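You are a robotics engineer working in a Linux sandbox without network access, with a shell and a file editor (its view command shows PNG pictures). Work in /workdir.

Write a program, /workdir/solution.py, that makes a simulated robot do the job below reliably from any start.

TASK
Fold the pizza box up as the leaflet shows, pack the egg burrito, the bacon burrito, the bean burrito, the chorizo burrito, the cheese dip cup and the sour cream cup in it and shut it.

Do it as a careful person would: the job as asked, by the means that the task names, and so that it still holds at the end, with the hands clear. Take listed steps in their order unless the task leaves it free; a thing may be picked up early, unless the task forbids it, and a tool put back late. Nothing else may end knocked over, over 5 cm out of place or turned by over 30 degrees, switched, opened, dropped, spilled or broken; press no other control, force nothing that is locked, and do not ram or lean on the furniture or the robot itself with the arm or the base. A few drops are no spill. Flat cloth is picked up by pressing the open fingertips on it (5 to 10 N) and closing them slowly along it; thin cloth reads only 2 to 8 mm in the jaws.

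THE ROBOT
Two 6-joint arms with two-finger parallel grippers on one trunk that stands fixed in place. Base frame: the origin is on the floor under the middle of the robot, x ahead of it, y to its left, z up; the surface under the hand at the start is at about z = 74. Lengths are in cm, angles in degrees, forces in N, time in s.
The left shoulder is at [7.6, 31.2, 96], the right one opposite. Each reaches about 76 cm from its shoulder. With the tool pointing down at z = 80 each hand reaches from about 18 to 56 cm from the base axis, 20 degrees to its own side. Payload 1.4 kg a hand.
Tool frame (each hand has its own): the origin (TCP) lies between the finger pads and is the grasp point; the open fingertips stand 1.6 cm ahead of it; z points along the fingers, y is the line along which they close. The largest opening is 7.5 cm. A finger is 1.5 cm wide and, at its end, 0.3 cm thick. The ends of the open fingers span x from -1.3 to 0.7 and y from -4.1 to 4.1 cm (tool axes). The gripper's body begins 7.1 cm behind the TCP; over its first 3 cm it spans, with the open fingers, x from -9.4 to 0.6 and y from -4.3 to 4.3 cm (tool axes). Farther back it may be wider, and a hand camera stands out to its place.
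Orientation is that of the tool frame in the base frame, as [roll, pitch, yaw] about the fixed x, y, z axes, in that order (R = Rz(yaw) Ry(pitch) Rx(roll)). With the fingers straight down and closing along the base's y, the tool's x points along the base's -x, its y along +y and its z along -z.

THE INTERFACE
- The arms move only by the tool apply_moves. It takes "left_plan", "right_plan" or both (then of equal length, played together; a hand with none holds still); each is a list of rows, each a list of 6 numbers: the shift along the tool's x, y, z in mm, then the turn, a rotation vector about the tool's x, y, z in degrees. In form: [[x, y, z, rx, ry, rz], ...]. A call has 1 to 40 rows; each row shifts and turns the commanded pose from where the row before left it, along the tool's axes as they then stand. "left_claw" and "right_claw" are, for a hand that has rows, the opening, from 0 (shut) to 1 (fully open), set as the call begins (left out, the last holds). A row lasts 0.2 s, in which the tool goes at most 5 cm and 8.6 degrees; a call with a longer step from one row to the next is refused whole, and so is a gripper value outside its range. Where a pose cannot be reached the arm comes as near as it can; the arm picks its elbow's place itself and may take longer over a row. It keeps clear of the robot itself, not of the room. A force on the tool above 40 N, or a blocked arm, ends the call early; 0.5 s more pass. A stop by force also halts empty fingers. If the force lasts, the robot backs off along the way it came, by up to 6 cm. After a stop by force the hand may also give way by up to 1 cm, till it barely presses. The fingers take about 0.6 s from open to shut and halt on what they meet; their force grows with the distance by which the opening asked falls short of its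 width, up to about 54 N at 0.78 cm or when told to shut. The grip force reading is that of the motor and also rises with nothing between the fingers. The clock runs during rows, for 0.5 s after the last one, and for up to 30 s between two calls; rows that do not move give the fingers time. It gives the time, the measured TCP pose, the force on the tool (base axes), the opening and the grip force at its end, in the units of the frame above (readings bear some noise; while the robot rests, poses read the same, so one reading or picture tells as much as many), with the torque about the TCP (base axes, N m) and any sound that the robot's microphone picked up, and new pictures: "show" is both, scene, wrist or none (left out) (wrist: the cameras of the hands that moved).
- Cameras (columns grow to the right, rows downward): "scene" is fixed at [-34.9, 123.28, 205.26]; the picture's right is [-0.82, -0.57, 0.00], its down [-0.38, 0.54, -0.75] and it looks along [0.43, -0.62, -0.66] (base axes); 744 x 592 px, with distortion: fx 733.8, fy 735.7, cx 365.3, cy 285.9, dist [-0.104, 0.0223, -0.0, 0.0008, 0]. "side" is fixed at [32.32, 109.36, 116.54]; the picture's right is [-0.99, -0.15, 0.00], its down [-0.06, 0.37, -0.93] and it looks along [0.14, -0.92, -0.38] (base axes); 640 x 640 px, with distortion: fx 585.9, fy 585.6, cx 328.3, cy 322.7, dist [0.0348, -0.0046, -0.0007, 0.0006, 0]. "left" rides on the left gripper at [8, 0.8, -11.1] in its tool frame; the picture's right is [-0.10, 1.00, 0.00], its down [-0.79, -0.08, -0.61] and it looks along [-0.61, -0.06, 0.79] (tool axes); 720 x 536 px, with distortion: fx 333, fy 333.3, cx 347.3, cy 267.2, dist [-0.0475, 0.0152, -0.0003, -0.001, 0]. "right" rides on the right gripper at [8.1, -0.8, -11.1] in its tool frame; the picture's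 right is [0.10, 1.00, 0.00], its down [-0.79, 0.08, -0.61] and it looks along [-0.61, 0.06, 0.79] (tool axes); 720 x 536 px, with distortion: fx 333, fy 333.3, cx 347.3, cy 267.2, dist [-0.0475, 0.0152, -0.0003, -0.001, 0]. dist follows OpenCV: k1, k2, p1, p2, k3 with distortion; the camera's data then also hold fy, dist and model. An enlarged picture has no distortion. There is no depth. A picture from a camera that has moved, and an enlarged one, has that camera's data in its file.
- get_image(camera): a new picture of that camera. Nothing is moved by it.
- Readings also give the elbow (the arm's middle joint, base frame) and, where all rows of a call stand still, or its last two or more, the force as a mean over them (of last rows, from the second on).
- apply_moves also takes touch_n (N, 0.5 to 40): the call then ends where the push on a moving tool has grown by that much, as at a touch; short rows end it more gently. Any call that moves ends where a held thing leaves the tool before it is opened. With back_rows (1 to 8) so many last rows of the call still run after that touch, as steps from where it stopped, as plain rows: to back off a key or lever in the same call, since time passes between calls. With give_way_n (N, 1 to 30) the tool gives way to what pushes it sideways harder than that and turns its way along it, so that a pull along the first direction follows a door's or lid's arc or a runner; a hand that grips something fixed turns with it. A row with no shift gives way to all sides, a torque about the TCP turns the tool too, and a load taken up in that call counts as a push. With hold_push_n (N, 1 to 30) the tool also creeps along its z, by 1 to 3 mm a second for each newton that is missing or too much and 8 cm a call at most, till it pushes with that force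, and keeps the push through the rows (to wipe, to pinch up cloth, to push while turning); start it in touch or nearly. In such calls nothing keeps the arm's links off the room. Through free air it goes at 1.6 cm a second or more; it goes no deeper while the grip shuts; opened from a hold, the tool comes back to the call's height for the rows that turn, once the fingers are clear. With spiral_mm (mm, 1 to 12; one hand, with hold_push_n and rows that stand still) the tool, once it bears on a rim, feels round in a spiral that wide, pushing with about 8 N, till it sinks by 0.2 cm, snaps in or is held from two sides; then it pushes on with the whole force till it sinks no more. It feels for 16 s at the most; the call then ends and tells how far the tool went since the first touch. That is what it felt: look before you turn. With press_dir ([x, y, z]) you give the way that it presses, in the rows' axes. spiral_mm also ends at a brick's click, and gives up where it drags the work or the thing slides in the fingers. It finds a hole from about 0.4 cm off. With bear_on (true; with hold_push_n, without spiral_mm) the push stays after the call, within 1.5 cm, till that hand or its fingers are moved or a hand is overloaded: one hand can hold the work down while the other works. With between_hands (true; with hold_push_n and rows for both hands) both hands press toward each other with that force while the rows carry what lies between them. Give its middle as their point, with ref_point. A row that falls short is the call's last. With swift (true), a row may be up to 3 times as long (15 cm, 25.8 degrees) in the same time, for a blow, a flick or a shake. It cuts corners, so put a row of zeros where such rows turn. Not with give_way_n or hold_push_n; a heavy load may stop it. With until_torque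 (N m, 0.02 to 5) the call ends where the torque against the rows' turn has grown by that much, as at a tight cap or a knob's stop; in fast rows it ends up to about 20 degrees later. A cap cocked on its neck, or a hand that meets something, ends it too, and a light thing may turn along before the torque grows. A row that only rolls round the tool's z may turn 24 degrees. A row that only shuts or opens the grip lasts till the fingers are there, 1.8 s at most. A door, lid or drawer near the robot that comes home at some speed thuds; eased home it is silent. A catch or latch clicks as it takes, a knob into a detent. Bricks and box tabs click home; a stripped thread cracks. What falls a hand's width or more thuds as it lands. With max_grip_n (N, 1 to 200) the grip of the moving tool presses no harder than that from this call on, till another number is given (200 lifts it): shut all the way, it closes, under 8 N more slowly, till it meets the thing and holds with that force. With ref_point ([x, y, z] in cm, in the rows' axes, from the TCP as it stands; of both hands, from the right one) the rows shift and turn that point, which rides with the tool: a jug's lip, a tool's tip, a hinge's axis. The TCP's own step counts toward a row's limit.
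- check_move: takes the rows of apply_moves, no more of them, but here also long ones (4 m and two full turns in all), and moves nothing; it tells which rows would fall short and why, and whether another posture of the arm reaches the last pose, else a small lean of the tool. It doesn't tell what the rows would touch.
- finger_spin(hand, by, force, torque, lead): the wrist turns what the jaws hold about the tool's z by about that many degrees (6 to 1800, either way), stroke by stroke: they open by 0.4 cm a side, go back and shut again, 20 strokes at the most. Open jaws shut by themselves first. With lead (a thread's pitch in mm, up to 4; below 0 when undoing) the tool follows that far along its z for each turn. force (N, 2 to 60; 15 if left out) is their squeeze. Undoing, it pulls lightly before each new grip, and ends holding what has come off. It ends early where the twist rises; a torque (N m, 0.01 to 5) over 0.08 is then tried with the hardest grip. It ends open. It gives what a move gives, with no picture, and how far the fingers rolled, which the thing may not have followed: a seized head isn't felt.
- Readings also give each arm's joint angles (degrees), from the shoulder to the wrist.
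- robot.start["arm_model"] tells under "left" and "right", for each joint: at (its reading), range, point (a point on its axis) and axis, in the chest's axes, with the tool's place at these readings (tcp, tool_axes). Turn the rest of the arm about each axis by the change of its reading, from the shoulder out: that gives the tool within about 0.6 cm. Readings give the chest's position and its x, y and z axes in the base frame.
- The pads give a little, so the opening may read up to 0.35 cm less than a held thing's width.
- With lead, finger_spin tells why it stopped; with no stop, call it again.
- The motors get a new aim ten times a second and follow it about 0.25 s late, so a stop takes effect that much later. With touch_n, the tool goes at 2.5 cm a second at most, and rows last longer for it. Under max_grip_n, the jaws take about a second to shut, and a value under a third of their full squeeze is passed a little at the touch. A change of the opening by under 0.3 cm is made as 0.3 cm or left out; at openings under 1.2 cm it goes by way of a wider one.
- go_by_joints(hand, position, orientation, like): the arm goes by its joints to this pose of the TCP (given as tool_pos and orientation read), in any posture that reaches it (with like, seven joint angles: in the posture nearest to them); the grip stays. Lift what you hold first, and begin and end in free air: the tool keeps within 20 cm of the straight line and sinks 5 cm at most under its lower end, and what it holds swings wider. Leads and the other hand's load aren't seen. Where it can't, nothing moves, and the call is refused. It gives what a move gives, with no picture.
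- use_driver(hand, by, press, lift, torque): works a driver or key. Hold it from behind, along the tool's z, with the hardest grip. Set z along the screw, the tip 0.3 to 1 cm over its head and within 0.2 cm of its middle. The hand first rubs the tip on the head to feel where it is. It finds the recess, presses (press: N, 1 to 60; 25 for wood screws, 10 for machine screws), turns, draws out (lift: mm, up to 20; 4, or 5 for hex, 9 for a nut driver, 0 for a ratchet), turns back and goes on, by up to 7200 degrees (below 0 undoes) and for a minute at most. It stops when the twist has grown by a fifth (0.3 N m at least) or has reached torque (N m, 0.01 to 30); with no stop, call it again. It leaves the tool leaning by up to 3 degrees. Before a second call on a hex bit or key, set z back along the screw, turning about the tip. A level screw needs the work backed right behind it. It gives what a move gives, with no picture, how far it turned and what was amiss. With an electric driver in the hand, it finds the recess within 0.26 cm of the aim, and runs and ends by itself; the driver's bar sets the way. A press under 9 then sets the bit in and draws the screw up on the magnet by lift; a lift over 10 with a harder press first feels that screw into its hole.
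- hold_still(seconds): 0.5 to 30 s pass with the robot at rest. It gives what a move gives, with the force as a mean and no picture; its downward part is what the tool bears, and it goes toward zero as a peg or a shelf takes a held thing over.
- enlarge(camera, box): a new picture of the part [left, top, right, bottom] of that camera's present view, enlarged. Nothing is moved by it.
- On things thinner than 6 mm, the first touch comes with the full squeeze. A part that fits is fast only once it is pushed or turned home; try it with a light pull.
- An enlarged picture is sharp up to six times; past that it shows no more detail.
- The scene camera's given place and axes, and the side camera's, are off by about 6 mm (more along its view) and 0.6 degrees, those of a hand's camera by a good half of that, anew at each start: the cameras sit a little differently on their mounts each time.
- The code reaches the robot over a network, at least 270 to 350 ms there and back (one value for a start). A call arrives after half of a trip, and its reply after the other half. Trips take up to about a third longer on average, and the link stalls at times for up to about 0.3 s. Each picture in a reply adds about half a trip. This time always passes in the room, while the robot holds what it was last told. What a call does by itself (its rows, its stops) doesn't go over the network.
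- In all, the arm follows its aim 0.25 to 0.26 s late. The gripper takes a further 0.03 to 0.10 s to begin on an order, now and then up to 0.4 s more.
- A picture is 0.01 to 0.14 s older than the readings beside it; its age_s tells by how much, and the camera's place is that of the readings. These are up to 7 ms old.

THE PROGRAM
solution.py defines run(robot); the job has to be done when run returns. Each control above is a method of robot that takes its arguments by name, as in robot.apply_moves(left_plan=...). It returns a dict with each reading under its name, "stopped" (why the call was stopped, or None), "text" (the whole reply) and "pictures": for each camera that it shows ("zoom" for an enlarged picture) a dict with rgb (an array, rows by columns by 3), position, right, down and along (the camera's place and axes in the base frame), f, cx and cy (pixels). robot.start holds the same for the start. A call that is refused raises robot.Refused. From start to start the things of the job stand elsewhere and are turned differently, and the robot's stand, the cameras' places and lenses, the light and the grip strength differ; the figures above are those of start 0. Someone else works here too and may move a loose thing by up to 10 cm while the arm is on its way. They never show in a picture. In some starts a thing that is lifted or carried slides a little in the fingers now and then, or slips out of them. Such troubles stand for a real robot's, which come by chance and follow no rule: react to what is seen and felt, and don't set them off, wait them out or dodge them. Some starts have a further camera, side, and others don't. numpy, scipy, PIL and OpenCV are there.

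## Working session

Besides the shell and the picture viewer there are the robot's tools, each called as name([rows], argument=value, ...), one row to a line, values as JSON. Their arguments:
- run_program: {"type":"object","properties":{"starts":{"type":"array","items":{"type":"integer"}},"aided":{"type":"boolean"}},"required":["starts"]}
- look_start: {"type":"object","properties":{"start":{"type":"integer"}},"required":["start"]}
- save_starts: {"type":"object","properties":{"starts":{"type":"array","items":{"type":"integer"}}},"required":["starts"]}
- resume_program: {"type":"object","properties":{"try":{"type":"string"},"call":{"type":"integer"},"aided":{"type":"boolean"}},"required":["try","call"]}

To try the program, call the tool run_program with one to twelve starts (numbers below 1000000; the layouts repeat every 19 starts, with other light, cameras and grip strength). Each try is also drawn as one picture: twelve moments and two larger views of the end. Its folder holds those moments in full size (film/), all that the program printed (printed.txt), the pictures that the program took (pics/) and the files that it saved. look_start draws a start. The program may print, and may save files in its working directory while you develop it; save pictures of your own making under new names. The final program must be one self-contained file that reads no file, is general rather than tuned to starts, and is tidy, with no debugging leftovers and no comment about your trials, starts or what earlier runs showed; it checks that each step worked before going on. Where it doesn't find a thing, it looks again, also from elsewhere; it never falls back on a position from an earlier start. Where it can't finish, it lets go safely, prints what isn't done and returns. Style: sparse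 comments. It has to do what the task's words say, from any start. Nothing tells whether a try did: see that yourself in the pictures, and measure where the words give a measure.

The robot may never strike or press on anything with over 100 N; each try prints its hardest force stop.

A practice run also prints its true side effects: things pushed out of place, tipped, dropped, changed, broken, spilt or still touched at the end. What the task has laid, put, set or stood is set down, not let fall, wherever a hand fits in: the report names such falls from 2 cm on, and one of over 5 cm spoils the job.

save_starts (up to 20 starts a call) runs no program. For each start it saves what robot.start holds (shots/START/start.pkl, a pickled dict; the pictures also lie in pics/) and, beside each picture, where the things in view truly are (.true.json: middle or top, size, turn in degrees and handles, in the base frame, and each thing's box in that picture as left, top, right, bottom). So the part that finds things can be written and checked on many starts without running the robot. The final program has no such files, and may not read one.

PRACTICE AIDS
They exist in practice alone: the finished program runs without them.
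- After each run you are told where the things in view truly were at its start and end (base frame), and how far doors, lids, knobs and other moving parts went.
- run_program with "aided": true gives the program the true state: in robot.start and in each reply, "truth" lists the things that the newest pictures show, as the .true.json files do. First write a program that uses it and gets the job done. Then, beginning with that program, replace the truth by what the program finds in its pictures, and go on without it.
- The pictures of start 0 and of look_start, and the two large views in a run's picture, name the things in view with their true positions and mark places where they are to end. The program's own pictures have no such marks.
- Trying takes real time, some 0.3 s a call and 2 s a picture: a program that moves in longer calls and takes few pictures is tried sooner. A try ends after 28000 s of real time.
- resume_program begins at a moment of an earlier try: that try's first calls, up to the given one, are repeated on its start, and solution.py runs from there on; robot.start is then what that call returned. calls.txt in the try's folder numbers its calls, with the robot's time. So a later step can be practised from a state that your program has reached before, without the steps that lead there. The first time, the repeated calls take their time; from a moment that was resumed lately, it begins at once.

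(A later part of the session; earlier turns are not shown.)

```bash
cd /workdir && ls dev dev/src && wc -l dev/src/*.py && cat dev/src/1_geom.py dev/src/2_vision.py
```

```text
dev:
__pycache__
aid.py
chk.py
core.py
dry.py
fitc.py
fitk.py
kin.py
lab.py
lg.sh
lib0.py
log.txt
m
mk.py
mont.py
old
ops.py
py
rect.py
src
text.txt
top.py
viz.py

dev/src:
1_geom.py
2_vision.py
3_arm.py
4_cell.py
5_eyes.py
6_hands.py
7_tray.py
8_lid.py
9_pack.py
z_job.py
  144 dev/src/1_geom.py
  301 dev/src/2_vision.py
  159 dev/src/3_arm.py
  204 dev/src/4_cell.py
  158 dev/src/5_eyes.py
  213 dev/src/6_hands.py
  204 dev/src/7_tray.py
  137 dev/src/8_lid.py
  132 dev/src/9_pack.py
   49 dev/src/z_job.py
 1701 total
"""Fold the pizza box as the leaflet shows, pack four burritos and two cups, and shut it."""
import math
import re
from collections import namedtuple

import cv2
import numpy as np
from scipy.optimize import least_squares
from scipy.spatial.transform import Rotation

TABLE = 74.0
U, V, UP = np.eye(3)
DOWN = np.diag([-1., 1., -1.])
TIP = np.array([-.3, 0., 1.6])
BURRITOS = ('egg burrito', 'bacon burrito', 'bean burrito', 'chorizo burrito')
CUPS = ('cheese dip cup', 'sour cream cup')
SIZES = {**{name: np.array([11.2, 4.2, 3.6]) for name in BURRITOS}, **{name: np.array([4.4, 4.4, 3.5]) for name in CUPS}}


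class Failed(Exception):
    """A step did not work."""


# ---------------------------------------------------------------- geometry

def turn(axis, degrees):
    v = np.asarray(axis, float) * np.radians(degrees)[..., None]
    return Rotation.from_rotvec(v.reshape(-1, 3)).as_matrix().reshape(*v.shape[:-1], 3, 3)


def rotvec(R):
    return np.degrees(Rotation.from_matrix(R.reshape(-1, 3, 3)).as_rotvec()).reshape(*R.shape[:-2], 3)


def pose(p=(0, 0, 0), R=np.eye(3)):
    p = np.asarray(p, float)
    T = np.zeros((*np.broadcast_shapes(p.shape[:-1], R.shape[:-2]), 4, 4))
    T[..., :3, :3], T[..., :3, 3], T[..., 3, 3] = R, p, 1
    return T


def pos(T):
    return T[..., :3, 3]


def rot(T):
    return T[..., :3, :3]


def spin(R, v):
    return (R @ np.asarray(v, float)[..., None])[..., 0]


def at(T, p):
    return (p @ rot(T).T if T.ndim == 2 else spin(rot(T), p)) + pos(T)


def inverse(T):
    R = np.swapaxes(rot(T), -1, -2)
    return pose(-spin(R, pos(T)), R)


def norm(v):
    return np.linalg.norm(v, axis=-1)


def unit(v):
    return v / np.maximum(norm(v), 1e-9)[..., None]


def touch(point, R, spot=TIP):
    """The tool pose that puts a spot of the tool on the point."""
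    return pose(np.asarray(point, float) - spin(R, spot), R)


def blend(A, B, share):
    share = np.asarray(share, float)[..., None]
    change = rotvec(np.swapaxes(rot(A), -1, -2) @ rot(B))
    return pose(pos(A) + (pos(B) - pos(A)) * share, rot(A) @ turn(change * share, 1.))


def flat(x, y, yaw, z=TABLE):
    return pose(np.stack(np.broadcast_arrays(x, y, z), -1), turn(UP, yaw))


def yaw_of(T):
    return math.degrees(math.atan2(T[1, 0], T[0, 0]))


def sin(degrees):
    return np.sin(np.radians(degrees))


def cos(degrees):
    return np.cos(np.radians(degrees))


def grid(*values):
    return [g.ravel().astype(float) for g in np.meshgrid(*values, indexing='ij')]


# ---------------------------------------------------------------- the blank

def mirrored(half):
    return half + [(-x, y) for x, y in half[::-1]]


def flipped(outline):
    return [(-x, y) for x, y in outline[::-1]]


EAR = [(.35, 0), (5.45, 0), (5.45, 4.1), (4.4, 6.), (.35, 6.)]
WING = [(.45, 0), (19.8, 0), (18., 4.65), (5.8, 4.65), (4.1, 4), (2.55, 3), (1.4, 2), (.7, 1)]
# panel: parent, hinge point and heading on the parent, outline (along the hinge, outward)
PANELS = {
    'base': (None, (0, 0), 0, mirrored([(10.15, -10.66), (10.15, 10.66)])),
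    'far side': ('base', (10.15, 0), -90, mirrored([(10.3, 0), (10.3, 5.55)])),
    'near side': ('base', (-10.15, 0), 90, mirrored([(10.3, 0), (10.3, 5.55)])),
    'far front ear': ('far side', (10.3, 0), -90, flipped(EAR)),
    'far back ear': ('far side', (-10.3, 0), 90, EAR),
    'near front ear': ('near side', (-10.3, 0), 90, EAR),
    'near back ear': ('near side', (10.3, 0), -90, flipped(EAR)),
    'front': ('base', (0, -10.66), 180, mirrored([(10.25, 0), (10.25, 5.48)])),
    'top': ('front', (0, 5.48), 0, mirrored([(10., 0), (10., .7)])),
    'inner': ('top', (0, .7), 0, mirrored([(9.9, 0), (9.7, 5.3)])),
    'back': ('base', (0, 10.66), 0, mirrored([(10.25, 0), (10.25, 5.5)])),
    'lid': ('back', (0, 5.5), 0, mirrored([(9.7, 0), (9.7, 20.3)])),
    'far wing': ('lid', (9.7, 0), -90, flipped(WING)),
    'near wing': ('lid', (-9.7, 0), 90, WING),
    'flap': ('lid', (0, 20.3), 0, mirrored([(9.1, 0), (7.9, 4.75)])),
}
NAMES = list(PANELS)
CARD = .15
MOUNTS = np.array([flat(*hinge, heading, 0 if parent else CARD) for parent, hinge, heading, _ in PANELS.values()])
OUTLINES = [np.array(panel[3], float) for panel in PANELS.values()]


def panel_frames(angles):
    """The panels' frames in the box frame (u away from the robot, v toward the lid)."""
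    frames = MOUNTS @ pose(R=turn(U, angles))
    for i, (parent, *_) in enumerate(PANELS.values()):
        if parent:
            frames[..., i, :, :] = frames[..., NAMES.index(parent), :, :] @ frames[..., i, :, :]
    return frames
# ---------------------------------------------------------------- pictures

class View:
    """A picture from a hand's camera."""

    def __init__(self, picture, arm):
        axes = np.column_stack([picture['right'], picture['down'], picture['along']])
        self.arm, self.reading, self.opening = arm, arm.reading, arm.opening
        self.given = inverse(arm.reading) @ pose(picture['position'], Rotation.from_matrix(axes).as_matrix())
        self.locate()
        self.focus = np.array([picture['f'], picture.get('fy') or picture['f']])
        self.middle = np.array([picture['cx'], picture['cy']])
        self.dist = np.zeros(5) if picture.get('dist') is None else np.asarray(picture['dist'], float)
        smooth = cv2.GaussianBlur(np.asarray(picture['rgb'], np.float32), (0, 0), .9) + 4
        self.light = np.log(smooth.mean(2))
        self.light -= np.percentile(self.light[::8, ::8], 85)
        self.warmth = np.log(smooth[..., 0] / smooth[..., 2])
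        green = np.log(smooth[..., 1] ** 2 / (smooth[..., 0] * smooth[..., 2]))
        rough = cv2.GaussianBlur(np.minimum(np.hypot(*np.gradient(self.light)), .08), (0, 0), 2.5)
        self.looks = np.stack([self.warmth, green, self.light, rough], -1)

    def locate(self):
        self.tool, self.mount = self.arm.true(self.reading), pose(self.arm.shift) @ self.given

    def hide(self, middles, radii):
        height, width = self.light.shape
        rays = unit(self.rays(np.stack(np.meshgrid(np.arange(2., width, 4), np.arange(2., height, 4)), -1)))
        middles = at(inverse(self.camera()), middles)
        ahead = middles[:, 2] > radii
        hidden = (rays @ middles[ahead].T > np.sqrt(norm(middles[ahead]) ** 2 - radii[ahead] ** 2)).any(-1)
        self.looks[cv2.resize(hidden.astype(np.uint8), (width, height), interpolation=cv2.INTER_NEAREST) > 0] = np.nan

    def sample(self, points):
        """Warmth, greenness, light and roughness at the points; NaN where they are not in view."""
        local = at(inverse(self.camera()), points)
        pixels = self.pixels(local)
        seen = self.inside(pixels, 1) & (local[..., 2] > 3)
        x, y = np.moveaxis(np.where(seen[..., None], pixels + .5, 0).astype(int), -1, 0)
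        return np.moveaxis(np.where(seen[..., None], self.looks[y, x] - self.arm.white, np.nan), -1, 0)

    def card(self, points):
        """1 where card is seen, -1 where the table is, and 0 where neither."""
        warmth, green, light, _ = self.sample(points)
        return np.where((light > -.85) & (warmth < .8) & (abs(green) < .5), np.clip((warmth - .17) / .1, -1, 1), 0)

    def camera(self, error=np.zeros(6)):
        return self.tool @ small_pose(error) @ self.mount

    def pixels(self, p):
        """Where points in the camera's frame appear."""
        xy = np.clip(p[..., :2] / np.maximum(p[..., 2:], 1e-3), -1.6, 1.6)
        x, y, r2 = xy[..., 0], xy[..., 1], (xy ** 2).sum(-1)
        k1, k2, p1, p2, k3 = self.dist[:5]
        skew = np.stack([2 * p1 * x * y + p2 * (r2 + 2 * x * x), p1 * (r2 + 2 * y * y) + 2 * p2 * x * y], -1)
        return (xy * (1 + r2 * (k1 + r2 * (k2 + r2 * k3)))[..., None] + skew) * self.focus + self.middle

    def rays(self, pixels):
        ray = np.concatenate([(pixels - self.middle) / self.focus, np.ones_like(pixels[..., :1], float)], -1)
        for _ in range(6):
            ray[..., :2] += (pixels - self.pixels(ray)) / self.focus
        return ray

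    def inside(self, pixels, rim=3):
        return ((pixels > rim) & (pixels < np.array(self.light.shape[::-1]) - 1 - rim)).all(-1)

    @staticmethod
    def read(image, pixels):
        pixels = pixels.astype(np.float32)
        return cv2.remap(image, pixels[..., 0], pixels[..., 1], cv2.INTER_LINEAR, borderMode=cv2.BORDER_REPLICATE)


def small_pose(error):
    return pose(error[..., 3:], turn(error[..., :3], 1.))


def edge_samples(step=.45):
    panel, point, along = [], [], []
    for i, outline in enumerate(OUTLINES):
        for a, b in zip(outline, np.roll(outline, -1, 0)):
            count = max(1, round(norm(b - a) / step))
            for share in (np.arange(count) + .5) / count:
                panel.append(i)
                point.append([*(a + (b - a) * share), 0])
                along.append([*unit(b - a), 0])
    return np.array(panel), np.array(point), np.array(along)


EDGE_PANEL, EDGE_POINT, EDGE_ALONG = edge_samples()
# A state is: the camera's error (6), the box's x, y, z, its tilts and yaw, and the panels' angles.
ERROR, PLACE, ANGLES = slice(0, 6), slice(6, 12), slice(12, None)


def box_pose(place):
    return pose(place[..., :3], turn(UP, place[..., 5]) @ turn(U, place[..., 3]) @ turn(V, place[..., 4]))


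def place_of(spot):
    return np.array([spot[0], spot[1], TABLE, 0, 0, spot[2]], float)


def frames_in_camera(view, state):
    box = inverse(view.camera(state[..., ERROR])) @ box_pose(state[..., PLACE])
    return box[..., None, :, :] @ panel_frames(state[..., ANGLES])


def card_depth(frames, rays):
    """How far along each ray from the camera it meets card, in lengths of the ray."""
    depth = np.full(len(rays), np.inf)
    for back, outline in zip(inverse(frames), OUTLINES):
        eye, way = pos(back), rays @ rot(back).T
        far = -eye[2] / np.where(abs(way[:, 2]) < 1e-9, 1e-9, way[:, 2])
        offset = (eye + way * far[:, None])[:, None, :2] - outline
        side = unit(np.roll(outline, -1, 0) - outline)
        within = (side[:, 0] * offset[..., 1] - side[:, 1] * offset[..., 0] > -.05).all(1)
        depth = np.where(within & (far > 0), np.minimum(depth, far), depth)
    return depth


def outline_in_view(view, frames):
    """The edge samples that stand against the background: panel, point on it, pixel and outward direction."""
    own = frames[EDGE_PANEL]
    point = at(own, EDGE_POINT)
    across = unit(np.cross(spin(rot(own), EDGE_ALONG), point))
    across *= np.sign((across * spin(rot(own), np.cross(EDGE_ALONG, UP))).sum(1))[:, None]
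    local = EDGE_POINT + UP * CARD * np.sign((across * own[:, :3, 2]).sum(1))[:, None]
    point = at(own, local)
    pixel = view.pixels(point)
    tangent = unit(view.pixels(point + .1 * spin(rot(own), EDGE_ALONG)) - pixel)
    normal = tangent[:, ::-1] * [1, -1]
    normal *= np.sign((normal * (view.pixels(point + .1 * across) - pixel)).sum(1))[:, None]
    free = np.isinf(card_depth(frames, point + .12 * across)) & np.isinf(card_depth(frames, point + .6 * across))
    keep = free & (point[:, 2] > 3) & view.inside(pixel)
    return EDGE_PANEL[keep], local[keep], pixel[keep], normal[keep]


def card_edges(view, pixel, normal, reach):
    """How much each place along the normals looks like the step from card to table, and whether it can be seen."""
    steps = np.arange(-reach - 2, reach + 3.)
    line = pixel[:, None] + normal[:, None] * steps[:, None]
    warmth, light = view.read(view.warmth, line), view.read(view.light, line)
    seen = view.inside(line[:, 4:]) & (light[:, 4:] > -.85)
    return np.clip((warmth[:, :-4] - warmth[:, 4:] - .1) / .25, 0, 2) * seen, seen


Fit = namedtuple('Fit', 'state doubt agree disagree')


def fit_box(view, start, spread, widths=(24, 16, 11, 7, 5, 3.5, 2.5, 2, 1.6)):
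    """The state near the start that lays the box's outline on the picture."""
    state, free = start.copy(), np.flatnonzero(spread)
    agree = disagree = 0
    normal_matrix = np.diag(spread[free] ** -2.)
    for width in widths:
        panel, local, pixel, normal = outline_in_view(view, frames_in_camera(view, state))
        if len(panel) < 10:
            break
        reach = int(width * 2.5) + 2
        steps = np.arange(-reach, reach + 1.)
        edge, seen = card_edges(view, pixel, normal, reach)
        peak = (edge ** .5 * np.exp(-.5 * (steps / width) ** 2)).argmax(1)
        near = edge ** 2 * (abs(steps - steps[peak, None]) <= 4)
        offset = near @ steps / (near.sum(1) + 1e-9)
        strength = np.minimum(np.sqrt(near.max(1)), 1)
        trials = np.tile(state, (len(free) + 1, 1))
        trials[np.arange(len(free)) + 1, free] += .02
        moved = view.pixels(at(frames_in_camera(view, trials)[:, panel], local))
        slope = ((moved[1:] - moved[0]) * normal).sum(-1).T / .02
        change = np.zeros(len(free))
        for _ in range(5):
            miss = offset - slope @ change
            weight = strength / (1 + (miss / width) ** 2) ** 2 / (width * 1.5) ** 2
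            normal_matrix = slope.T @ (slope * weight[:, None]) + np.diag(spread[free] ** -2.)
            change = np.linalg.solve(normal_matrix, slope.T @ (weight * offset) + (start - state)[free] / spread[free] ** 2)
        state[free] += change
        good = (strength > .3) & (abs(miss) < 2)
        agree, disagree = good.sum(), (~good & seen[:, reach]).sum()
    doubt = np.zeros((len(state), len(state)))
    doubt[np.ix_(free, free)] = np.linalg.inv(normal_matrix)
    return Fit(state, doubt, agree, disagree)


def mount_shift(view):
    """How far a hand's camera sits from its given place, from the two fingertips seen against the table."""
    tips = np.array([(.5, side * (view.opening / 2 + .18), 1.6) for side in (-1, 1)])
    seen = []
    for x, y in view.pixels(at(inverse(view.given), tips)).astype(int):
        patch = np.exp(view.light[y - 30:y + 40, x - 30:x + 30])
        ground, finger = np.median(patch[:12]), np.percentile(patch[-20:], 15)
        if finger > .6 * ground or patch[:12].min() < .75 * ground:
            return None
        rows, columns = np.nonzero(patch < (ground + finger) / 2)
        seen.append((x - 30 + columns[rows < rows.min() + 4].mean(), y - 30 + rows.min() - .5))
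    rays = unit(view.rays(np.array(seen)) @ rot(view.given).T)
    sideways = np.eye(3) - rays[:, :, None] * rays[:, None]
    shift = np.linalg.solve(sideways.sum(0) + .005 * np.eye(3), spin(sideways, tips - pos(view.given)).sum(0))
    return shift if norm(shift) < 1.6 else None


def summit(score, spots, steps):
    """The best of the spots (x, y, yaw), refined, and its score."""
    around = np.column_stack(grid(*[np.arange(-2, 3) if step else [0] for step in steps]))
    for scale in (.5, .2, .08, 0):
        scores = np.concatenate([score(flat(*part.T)[:, None]) for part in np.array_split(spots, len(spots) // 3000 + 1)])
        best = spots[scores > scores.max() - .01 * abs(scores.max()) - 1e-9].mean(0) if scale < .5 else spots[scores.argmax()]
        spots = best + around * steps * scale
    return best, scores.max()


def find_box(views, angles, spots, steps):
    """Where the box's shape fits the card in the views best, and how well (1 at most)."""
    frames, middle, patterns = panel_frames(angles), flat(*spots.mean(0)), []
    for view in views:
        eye = at(inverse(middle), pos(view.camera()))
        edge = at(frames[EDGE_PANEL], EDGE_POINT)[::9]
        across = unit(np.cross(spin(rot(frames[EDGE_PANEL]), EDGE_ALONG)[::9], edge - eye))
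        points = edge + across * np.array([1., -1.])[:, None, None] * steps[0]
        covered = np.isfinite(card_depth(pose(-eye) @ frames, (points - eye).reshape(-1, 3))).reshape(2, -1)
        rim = covered[0] != covered[1]
        patterns.append((view, points[:, rim].reshape(-1, 3), np.where(covered[:, rim], 1, -1).ravel()))

    def score(T):
        return sum(view.card(at(T, points)) @ signs for view, points, signs in patterns)

    spot, best = summit(score, spots, steps)
    return spot, best / (10 + sum(abs(view.card(at(flat(*spot), points))).sum() for view, points, _ in patterns))


def likely_angle(view, box, angles, panel):
    """The panel's angle that fits the card in the view best; the expected one unless the view tells against it."""
    index = NAMES.index(panel)
    states = np.tile(angles, (22, 1))
    states[1:, index] = np.arange(0, 161, 8)
    eye = pos(view.camera())
    frames = pose(-eye) @ box @ panel_frames(states)
    moved = np.flatnonzero(np.ptp(frames, axis=0).max((1, 2))[EDGE_PANEL] > 0)[::5]
    rays = at(frames[:, EDGE_PANEL[moved]], (EDGE_POINT + .7 * np.cross(UP, EDGE_ALONG))[moved]).reshape(-1, 3)
    card = view.card(rays + eye)
    rays, card = rays[card != 0], card[card != 0]
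    scores = np.array([card @ np.isfinite(card_depth(frame, rays)) for frame in frames])
    return states[(scores - abs(states[:, index] - angles[index]) * .08).argmax(), index]


LEAFLET = pose(R=turn(V, -60))
SKETCHES = np.array([(h, a, 0) for h in (22.6, 14.2) for a in (15.2, 5, -5.3, -15.6)] + [(5.2, a, 0) for a in (15.2, 2.5, -13.1)])


def find_leaflet(views):
    """The leaflet's foot from its eleven sketches, and how many of them the best view shows."""
    points = at(LEAFLET, (SKETCHES + np.array([0, 4.7, -4.7])[:, None, None] * V).reshape(-1, 3))

    def counts(T):
        warmth = np.array([view.sample(at(T, points))[0] for view in views]).reshape(len(views), -1, 3, len(SKETCHES))
        return np.nansum(np.clip((warmth[:, :, 0] - warmth[:, :, 1:].max(2)) / .2, -.5, 1), -1)

    spots = np.column_stack(grid(np.arange(44, 88, 1.5), np.arange(-30, 31, 1.5), range(-30, 31, 5)))
    spot = summit(lambda T: counts(T).sum(0), spots, (1.5, 1.5, 5))[0]
    return spot, counts(flat(*spot)[None, None]).max()


# Warmth and greenness of each thing's colour.
TINTS = dict(zip(BURRITOS + CUPS, np.array([(1.15, .95), (.93, -.92), (-.16, 1.1), (1.2, .16), (1.1, .8), (-.05, .03)])))
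LABEL = np.column_stack(grid((-1.9, -.7, .7, 1.9), (-1.1, 0, 1.1), [1.6]))
FOIL = np.column_stack(grid((-4.6, -3.7, -2.8, 2.8, 3.7, 4.6), (-1.2, 0, 1.2), [1.3]))
BESIDE = np.column_stack(grid((-4.5, -3, -1.5, 0, 1.5, 3, 4.5), (-2.7, 2.7), [0]))
RING = spin(turn(UP, np.arange(0, 360, 30)), U)


def tinted(name, warmth, green):
    along = (warmth * TINTS[name][0] + green * TINTS[name][1]) / norm(TINTS[name]) ** 2
    across = abs(warmth * TINTS[name][1] - green * TINTS[name][0]) / norm(TINTS[name]) ** 2
    return np.clip((along - .4) * 5, 0, 1) * np.clip((.4 * along - across) * 10, 0, 1)


def likeness(view, name, T):
    """How much the view looks like the thing at each pose (1 at most)."""
    if name in BURRITOS:
        eye = at(inverse(T), pos(view.camera())) - UP * 1.8
        T = T @ pose(UP * 1.8, turn(U, -np.degrees(np.arctan2(eye[..., 1], eye[..., 2]))))
        label, foil, beside = (view.sample(at(T, points)) for points in (LABEL, FOIL, BESIDE))
        parts = [tinted(name, *label[:2]), np.clip(foil[3] / .025, 0, 1) * (abs(foil[0]) < .3) * (abs(foil[1]) < .3),
                 1 - np.maximum(np.clip(beside[3] / .05, 0, 1), tinted(name, *beside[:2])) * .5]
    else:
        top, rim, beside, far = (view.sample(at(T, RING * radius + UP * 3.5)) for radius in (1.2, 2.02, 2.6, 4.6))
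        whiter = (rim[2] - beside[2]) - (rim[0] - beside[0])
        plain = (abs(top[0]) < .2) * np.clip(1 + (top[2] - rim[2]) * 4, 0, 1) * np.clip(2 - top[3] / .025, 0, 1)
        if name == CUPS[0]:
            whiter, plain = (top[0] - rim[0]) * .2 + np.minimum(whiter, .05), tinted(name, *top[:2])
        parts = [np.clip(whiter / .15, -1, 1), plain, 1 - np.clip(far[3] / .04, 0, 1)]
    counts = [np.maximum(np.isfinite(part).sum(-1), .8 * part.shape[-1]) for part in parts]
    return np.prod([np.maximum(np.nansum(part, -1) / count, 0) for part, count in zip(parts, counts)], 0)


def find_item(view, name, middle, reach):
    """The spot (x, y, yaw) within reach of the middle where the view shows the thing best, and how well."""
    x, y = grid(*[np.arange(m - r, m + r, .6) for m, r in zip(middle, np.broadcast_to(reach, 2))])
    warmth, green, light, _ = view.sample(np.column_stack([x, y, x * 0 + TABLE + 3.4]))
    likely = np.flatnonzero((abs(warmth) < .2) & (light > -.3) if name == CUPS[1] else tinted(name, warmth, green) > .3)
    if not len(likely):
        return np.array([*middle[:2], 0.]), 0.
    spots = np.array([(x[i], y[i], yaw) for i in likely for yaw in (range(0, 180, 15) if name in BURRITOS else [0])])
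    return summit(lambda T: likeness(view, name, T), spots, (.6, .6, 15 * (name in BURRITOS)))
```

```bash
cd /workdir && cat dev/src/3_arm.py dev/src/4_cell.py
```

```text
# ---------------------------------------------------------------- the arms

LOWEST = np.array([-148, -88, 2, -88, 2, -118.])
HIGHEST = np.array([173, 118, 175, 88, 178, 118.])
STIFFNESS = np.array([80, 80, 80, 10, 10, 10.])  # N m per radian
FRICTION = np.array([.25, .8, .55, .55, .5, .4])  # degrees by which a moving joint trails
FLANGE = np.array([[0, 0, 1.], [0, 1, 0], [-1, 0, 0]])
# Balls (x, y, z, radius) that cover a finger, the rest of the hand, and the links behind it.
FINGER = np.array([(-.3, .2, 1., .6), (-.4, .5, -.8, .9), (-.8, 1., -3, 1.3), (-3, .6, -3.8, 1.1),
                   (-1, 1.5, -6, 1.6), (-4.4, 1.5, -6.3, 1.6), (-7.8, 1.5, -6.8, 1.5)])
HAND = np.array([(x, y, -9, 2.) for x in (-7.8, -4.4, -1) for y in (-2.8, 2.8)]
                + [(-4.4, 0, -12, 3.8), (-4.4, 0, -16.6, 3.8), (4, 0, -11.5, 1.3), (9.2, .8, -12, 2.7)])
LINKS = {3: np.array([(0, 0, 0, 4.4), (7.2, 0, 4.8, 4.4)]),
         2: np.array([(0, 0, 0, 5.2), (3, 0, 6, 4.6)] + [(x, 0, 6, 4.8) for x in (8, 12, 16, 20)]),
         1: np.array([(0, 0, z, 5.) for z in (11, 16, 21)])}
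TIP_BALLS, FINGER_BALLS = 4, 2 * len(FINGER)


class Arm:
    """Kinematics and give of one arm, and what was last asked of it."""

    def __init__(self, name):
        self.name, self.side = name, 1 if name == 'left' else -1
        self.base = np.array([6., 30. * self.side, 96.])
        self.aim = self.sent = self.reading = None
        self.opening, self.grip, self.twist = 7.5, 0., np.zeros(3)
        self.trail = np.zeros(6)
        self.offsets = np.zeros(6)  # true joint angles less their readings
        self.bias = np.zeros(3)  # what the last picture showed of the error that is left
        self.shift = np.zeros(3)  # the camera's place less its given place
        self.white = np.array([.1, 0, 0, 0])  # how the camera sees the table
        self.load = None

    @property
    def pose(self):
        return pose(self.bias) @ self.true(self.reading)

    @property
    def goal(self):
        return pose(self.bias) @ self.true(self.aim)

    def true(self, reading, offsets=None):
        return self.links(self.joints(reading)[0] + (self.offsets if offsets is None else offsets))[-1]

    def as_read(self, T):
        return self.links(self.joints(pose(-self.bias) @ T)[0] - self.offsets)[-1]

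    def bearing(self, p):
        return np.degrees(np.arctan2(p[..., 1] - self.base[1], p[..., 0] - self.base[0]))

    def joints(self, T):
        """The joint angles for tool poses, and the degrees left to the nearest limit."""
        wrist = at(T, (-4.4, 0, -16.63))
        swing = self.bearing(wrist)
        R = turn(UP, -swing) @ rot(T)
        yaw = np.degrees(np.arcsin(np.clip(R[..., 1, 2], -1, 1)))
        pitch = np.degrees(np.arctan2(-R[..., 2, 2], R[..., 0, 2]))
        left = np.swapaxes(turn(V, pitch) @ turn(UP, yaw) @ FLANGE, -1, -2) @ R
        roll = np.degrees(np.arctan2(left[..., 1, 0], left[..., 0, 0]))
        out = norm((wrist - self.base)[..., :2]) - 2 - 7.4 * cos(pitch)
        high = wrist[..., 2] - self.base[2] + 7.4 * sin(pitch)
        upper, fore, span = 26.4, math.hypot(24.5, 6), np.hypot(out, high)
        lift = np.degrees(np.arctan2(high, out)
                          + np.arccos(np.clip((upper ** 2 + span ** 2 - fore ** 2) / (2 * upper * span), -1, 1)))
        drop = np.degrees(np.arctan2(high - upper * sin(lift), out - upper * cos(lift)) - math.atan2(6, 24.5))
        q = np.stack([-self.side * swing, 90 - lift, lift - drop, pitch + drop,
                      90 + self.side * yaw, -self.side * roll], -1)
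        read = q - self.offsets
        return q, np.minimum(4 * (upper + fore - span) - 4, np.minimum(read - LOWEST, HIGHEST - read).min(-1))

    def links(self, q):
        """The frames of the six joints and of the tool."""
        steps = [pose(self.base, turn(UP, -self.side * q[..., 0])), pose((2, 0, 0), turn(V, q[..., 1])),
                 pose((0, 0, 26.4), turn(V, q[..., 2] - 90)), pose((24.5, 0, 6), turn(V, q[..., 3])),
                 pose((7.4, 0, 0), turn(UP, self.side * (q[..., 4] - 90)) @ FLANGE),
                 pose(R=turn(UP, -self.side * q[..., 5])), pose((4.4, 0, 16.63))]
        frames = steps[:1]
        for step in steps[1:]:
            frames.append(frames[-1] @ step)
        return frames

    def levers(self, q, point):
        """The joints' torques for each newton along x, y and z at the point."""
        axes = (-self.side * UP, V, V, V, -self.side * U, -self.side * UP)
        return np.stack([np.cross(spin(rot(frame), axis), (point - pos(frame)) / 100)
                         for frame, axis in zip(self.links(q), axes)], -2)

    def pushing(self, T, force, spot=TIP):
        """The pose to ask for, so that the soft arm stays at T while a spot of the tool pushes with the force."""
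        q, give = self.give(T, force, spot)
        return self.links(q + give * borne(give)[..., None])[-1]

    def give(self, T, force, spot=TIP):
        q = self.joints(T)[0]
        return q, np.degrees(spin(self.levers(q, at(T, spot)), force) / STIFFNESS)

    def force(self):
        """The push at the fingertips, from how far the joints fall short."""
        q, weight = self.joints(self.reading)[0], 1 / np.array([.4, .7, 1., .1, .1, .1])
        torque = np.radians(self.joints(self.aim)[0] - q) * STIFFNESS
        return np.linalg.lstsq(self.levers(q, at(self.reading, TIP)) * weight[:, None], torque * weight, rcond=None)[0]

    def balls(self, q, opening):
        frames = self.links(q)
        fingers = np.stack([(FINGER + [0, opening / 2, 0, 0]) * [1, side, 1, 1] for side in (-1, 1)], 1).reshape(-1, 4)
        parts = [(frames[-1], fingers), (frames[-1], HAND * [1, self.side, 1, 1])]
        parts += [(frames[i], balls) for i, balls in LINKS.items()]
        if self.load is not None:
            parts.append((frames[-1], self.load))
        middles = [balls[:, :3] @ np.swapaxes(rot(T), -1, -2) + pos(T)[..., None, :] for T, balls in parts]
        return np.concatenate(middles, -2), np.concatenate([balls[:, 3] for _, balls in parts])


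def borne(give):
    """The share of a force that the wrist bears without stalling."""
    return 10 / np.maximum(abs(give[..., 3:]).max(-1), 10)


def block_gap(middles, radii, block):
    frame, half = block
    return (norm(np.maximum(abs((middles - pos(frame)) @ rot(frame)) - half, 0)) - radii).min(-1)


def ball_gap(middles, radii, others, other_radii):
    squares = (middles ** 2).sum(-1)[..., None] + (others ** 2).sum(-1) - 2 * middles @ others.T
    return (np.sqrt(np.maximum(squares, 0)) - radii[:, None] - other_radii).min((-1, -2))


def upright(heading, lean=0., toward=0.):
    """The tool pointing down with its camera toward the heading, then leant to point toward another one."""
    return turn(spin(turn(UP, toward), -V), lean) @ turn(UP, np.asarray(heading, float) + 180) @ DOWN


def stances(leans=(0, 12, 24, 36), step=30):
    heading, lean, toward = grid(range(0, 360, step), leans, range(0, 360, 30))
    keep = (lean > 0) | (toward == 0)
    return upright(heading[keep], lean[keep], toward[keep]), lean[keep]


CROSSBAR = pose((4, 0, 87.75)), np.array([12.6, 45, 4.25])


def calibrate(arms, sightings, place):
    """Set the joints' offsets from views of the box and their fits. Gives the box's place."""
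    slop = np.diag(np.square([.4, .4, .4, .2, .2, .2]))
    weights = [np.linalg.cholesky(np.linalg.inv(fit.doubt[ERROR, ERROR] + slop)).T for _, fit in sightings]

    def misses(x):
        parts = [x[:12] / np.tile([.6, 2.5, 2.5, 4, 3, 3], 2), (x[12:] - place[[0, 1, 5]]) / 4]
        for (view, fit), weight in zip(sightings, weights):
            tool = view.arm.true(view.reading, x[:12].reshape(2, 6)[arms.index(view.arm)])
            error = inverse(view.tool) @ box_pose(fit.state[PLACE]) @ inverse(flat(*x[12:])) @ tool
            parts.append(weight @ (np.concatenate([rotvec(rot(error)), pos(error)]) - fit.state[ERROR]))
        return np.concatenate(parts)

    x = least_squares(misses, np.concatenate([np.zeros(12), place[[0, 1, 5]]]), loss='soft_l1', max_nfev=15).x
    for arm, offsets in zip(arms, x[:12].reshape(2, 6)):
        arm.offsets = offsets
    return place_of(x[12:])
# ---------------------------------------------------------------- moving about

class Cell:
    """The robot, what is known of the things before it, and safe moves among them."""

    def __init__(self, robot):
        self.robot = robot
        self.left, self.right = self.arms = Arm('left'), Arm('right')
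        self.place, self.angles = None, np.zeros(len(NAMES))
        self.items, self.leaflet, self.firm, self.packed = {}, None, (), []
        self.random = np.random.default_rng(0)
        self.note(robot.start)
        for arm in self.arms:
            self.take_over(arm)

    @property
    def box(self):
        return box_pose(self.place)

    @property
    def spot(self):
        return self.place[[0, 1, 5]]

    def other(self, arm):
        return self.right if arm is self.left else self.left

    def angle(self, panel):
        return self.angles[NAMES.index(panel)]

    def expect(self, panel, angle):
        self.angles[NAMES.index(panel)] = angle

    def note(self, reply):
        for arm in self.arms:
            turned = Rotation.from_euler('xyz', reply[arm.name + '_orientation'], degrees=True)
            arm.reading = pose(reply[arm.name + '_tool_pos'], turned.as_matrix())
            arm.opening, arm.grip = reply[arm.name + '_gripper_width'], reply[arm.name + '_gripper_force']
            arm.twist = rot(arm.reading).T @ reply[arm.name + '_wrist_torque']

    def take_over(self, arm):
        """Make the commanded pose a known one."""
        arm.aim = arm.sent = arm.reading
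        arm.trail = np.zeros(6)
        orientation = Rotation.from_matrix(rot(arm.aim)).as_euler('xyz', degrees=True)
        try:
            self.note(self.robot.go_by_joints(hand=arm.name, position=pos(arm.aim).tolist(), orientation=orientation.tolist(),
                                              like=np.insert(arm.joints(arm.aim)[0], 2, 0).tolist()))
        except self.robot.Refused:
            pass

    def move(self, arm, way, rows=None, opening=None, squeeze=None, speed=3., swing=6.5):
        """Lead the tool through the poses. Tells whether it came through without a stop."""
        way = arm.as_read(np.reshape(way, (-1, 4, 4)))
        aims, last = [], arm.aim
        for goal, least in zip(way, np.broadcast_to(rows or 1, len(way))):
            count = max(least, math.ceil(norm(pos(goal) - pos(last)) / speed),
                        math.ceil(norm(rotvec(rot(last).T @ rot(goal))) / swing))
            aims += list(blend(last, goal, np.arange(1, count + 1) / count))
            last = goal
        options = {} if squeeze is None else {'max_grip_n': squeeze}
        if opening is not None:
            options[arm.name + '_claw'] = float(np.clip(opening / 7.5, 0, 1))
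        while aims:
            reply = self.play(arm, aims[:40], options)
            if not reply['stopped']:
                aims = aims[40:]
            elif 'held thing left' in reply['stopped'] and arm.load is None:
                aims = aims[int(re.search(r'row (\d+)', reply['stopped']).group(1)):] or aims[-1:]
            else:
                return False
            if 'out of reach' in reply['text']:
                return False
        return True

    def play(self, arm, aims, options):
        plan = []
        for aim in aims:
            before, q = arm.joints(np.array([arm.aim, aim]))[0]
            arm.trail = np.clip(arm.trail + np.clip((q - before) / .3, -1, 1), -1, 1)
            goal = arm.links(np.clip(q + arm.trail * FRICTION, LOWEST + .5, HIGHEST - .5))[-1]
            step = inverse(arm.sent) @ goal
            shift, swing = pos(step), rotvec(rot(step))
            share = min(1, 4.9 / max(norm(shift), 1e-6), 8.5 / max(norm(swing), 1e-6))
            plan.append([round(float(x), 4) for x in (*(shift * share * 10), *(swing * share))])
            arm.aim, arm.sent = aim, arm.sent @ pose(shift * share, turn(swing * share, 1.))
        reply = self.robot.apply_moves(**{arm.name + '_plan': plan}, **options)
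        self.note(reply)
        if 'now the measured one' in reply['text']:
            arm.aim = arm.sent = arm.reading
            arm.trail = np.zeros(6)
        return reply

    def set_grip(self, arm, opening, squeeze=200, rows=4):
        return self.move(arm, arm.goal, rows, opening, squeeze)

    def settle(self, arm, goal, within=.2):
        """Bring the free tool onto the pose."""
        self.move(arm, goal)
        for _ in range(3):
            miss = pos(goal) - pos(arm.pose)
            if norm(miss) < within or norm(pos(arm.goal) - pos(goal)) > 1:
                break
            self.move(arm, pose(miss * .6) @ arm.goal, 2)

    # ---- clearance

    def panel_blocks(self, skip=()):
        if self.place is None:
            return []
        return [(frame @ pose((*(outline.max(0) + outline.min(0)) / 2, 0)), np.array([*np.ptp(outline, axis=0) / 2, CARD]))
                for name, frame, outline in zip(NAMES, self.box @ panel_frames(self.angles), OUTLINES)
                if name not in skip]

    def item_blocks(self, skip=()):
        return [(flat(*spot, TABLE + SIZES[name][2] / 2), SIZES[name] / 2)
                for name, spot in self.items.items() if name not in skip]

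    def own_room(self, arm, way, opening, others):
        """The room left to the joints' limits, the crossbar and the other arm."""
        q, slack = arm.joints(way)
        middles, radii = arm.balls(q, opening)
        room = np.minimum((slack - 2) / 3, block_gap(middles, radii, CROSSBAR) - .8)
        if others is None:
            others = [self.other(arm).pose, self.other(arm).goal]
        for T in others:
            other = self.other(arm)
            room = np.minimum(room, ball_gap(middles, radii, *other.balls(other.joints(T)[0], 5.)) - 2.2)
        return room, middles, radii

    def room(self, arm, way, opening=0., skip=(), free=FINGER_BALLS, others=None):
        """The least clearance at each pose, in cm. The first so many balls of the fingers may touch card."""
        room, middles, radii = self.own_room(arm, way, opening, others)
        room = np.minimum(room, (middles[..., TIP_BALLS:, 2] - radii[TIP_BALLS:]).min(-1) - TABLE + 1)
        for block in self.item_blocks(skip):
            room = np.minimum(room, block_gap(middles, radii, block) - .4)
        if self.leaflet is not None:
            room = np.minimum(room, block_gap(middles, radii, self.leaflet) - .5)
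        for block in self.panel_blocks(skip):
            room = np.minimum(room, block_gap(middles[..., free:, :], radii[free:], block) + .3 * (free > 0))
        return room

    def choose(self, arm, ways, cost, force=None, spot=TIP, others=None, **options):
        """The best of the ways (by stance, then by step) and its score, which is below -20 if it is barred."""
        room = self.room(arm, ways, others=others, **options).min(1)
        if force is not None:
            loaded = self.own_room(arm, arm.pushing(ways, force, spot), options.get('opening', 0.), others)[0]
            room = np.minimum(room, loaded.min(1) + .5)
            cost = cost + 15 * (1 - borne(arm.give(ways, force, spot)[1]).min(1))
        score = np.minimum(room, 2.5) - cost + np.where(room < 0, room * 10 - 30, 0)
        return int(score.argmax()), score.max()

    def pick_way(self, arm, ways, cost, force=None, **options):
        best, score = self.choose(arm, ways, cost, force, **options)
        return self.viable(arm, (score, best))

    @staticmethod
    def viable(arm, plan):
        score, way = plan
        if score < -42:
            raise Failed(f'the {arm.name} hand has no room')
        return way

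    def travel(self, arm, goal, opening=None):
        """Go through free air to the pose, round whatever is in the way."""
        if norm(pos(arm.aim) - pos(arm.reading)) > 2.5:
            self.move(arm, arm.pose, 4)
        start, end = arm.joints(np.array([arm.goal, goal]))[0]
        wide = max(arm.opening, opening or 0)
        shares = np.linspace(0, 1, 9)[:, None]
        for scatter in (0, 8, 16, 28, 40):
            count = 120 if scatter else 1
            noise = self.random.normal(size=(count, 2, 6)) * [1, .7, .7, 1, .8, .8] * scatter
            noise += self.random.normal(size=(count, 1, 6)) * scatter * .7 + np.array([0, -.5, -.3, 0, 0, 0]) * scatter
            vias = start + (end - start) * np.array([[.25], [.75]]) + noise
            knots = np.concatenate([np.tile(start, (count, 1, 1)), vias, np.tile(end, (count, 1, 1))], 1)
            q = (knots[:, :-1, None] + (knots[:, 1:] - knots[:, :-1])[:, :, None] * shares).reshape(count, -1, 6)
            way = arm.links(np.clip(q, LOWEST + arm.offsets, HIGHEST + arm.offsets))[-1]
            room = np.minimum(self.room(arm, way, wide, free=0), pos(way)[..., 2] - TABLE - 2)
            # Close to either end, the way need not be roomier than that end is.
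            need = np.minimum(room[:, :1] - .3 + .35 * norm(pos(way) - pos(way[:, :1])),
                              room[:, -1:] - .3 + .35 * norm(pos(way) - pos(way[:, -1:])))
            short = np.maximum(np.minimum(need, 1.8) - room, 0).max(1)
            best = (short * 100 + norm(np.diff(pos(way), axis=1)).sum(1) + .1 * norm(np.diff(q, axis=1)).sum(1)).argmin()
            if short[best] < .02 * scatter + .01:
                break
        else:
            raise Failed(f'no free way for the {arm.name} hand')
        knots, way = np.clip(knots[best], LOWEST + arm.offsets + 1, HIGHEST + arm.offsets - 1), []
        for a, b in zip(knots, knots[1:]):
            ends = arm.links(np.array([a, b]))[-1]
            count = math.ceil(max(abs(b - a).max() / 5, norm(pos(ends[1]) - pos(ends[0])) / 2.6, .1))
            way += list(arm.links(a + (b - a) * np.arange(1, count + 1)[:, None] / count)[-1])
        if not self.move(arm, way, opening=opening,
                         squeeze=None if opening is None else 200, speed=4., swing=7.5):
            raise Failed(f'the {arm.name} hand was stopped on its way')

    def park(self, arm):
        """Out to the arm's own side, clear of the work."""
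        if pos(arm.pose)[1] * arm.side > 38 and pos(arm.pose)[2] > 94:
            return
        x, y, z = grid((26, 30), (40, 46, 52), (96, 102))
        spots = np.column_stack([x, y * arm.side, z])
        ways = pose(spots, upright(arm.bearing(spots) + 180))[:, None]
        self.travel(arm, ways[self.choose(arm, ways, abs(y - 46) * .02, opening=7.5, free=0)[0], 0])
```

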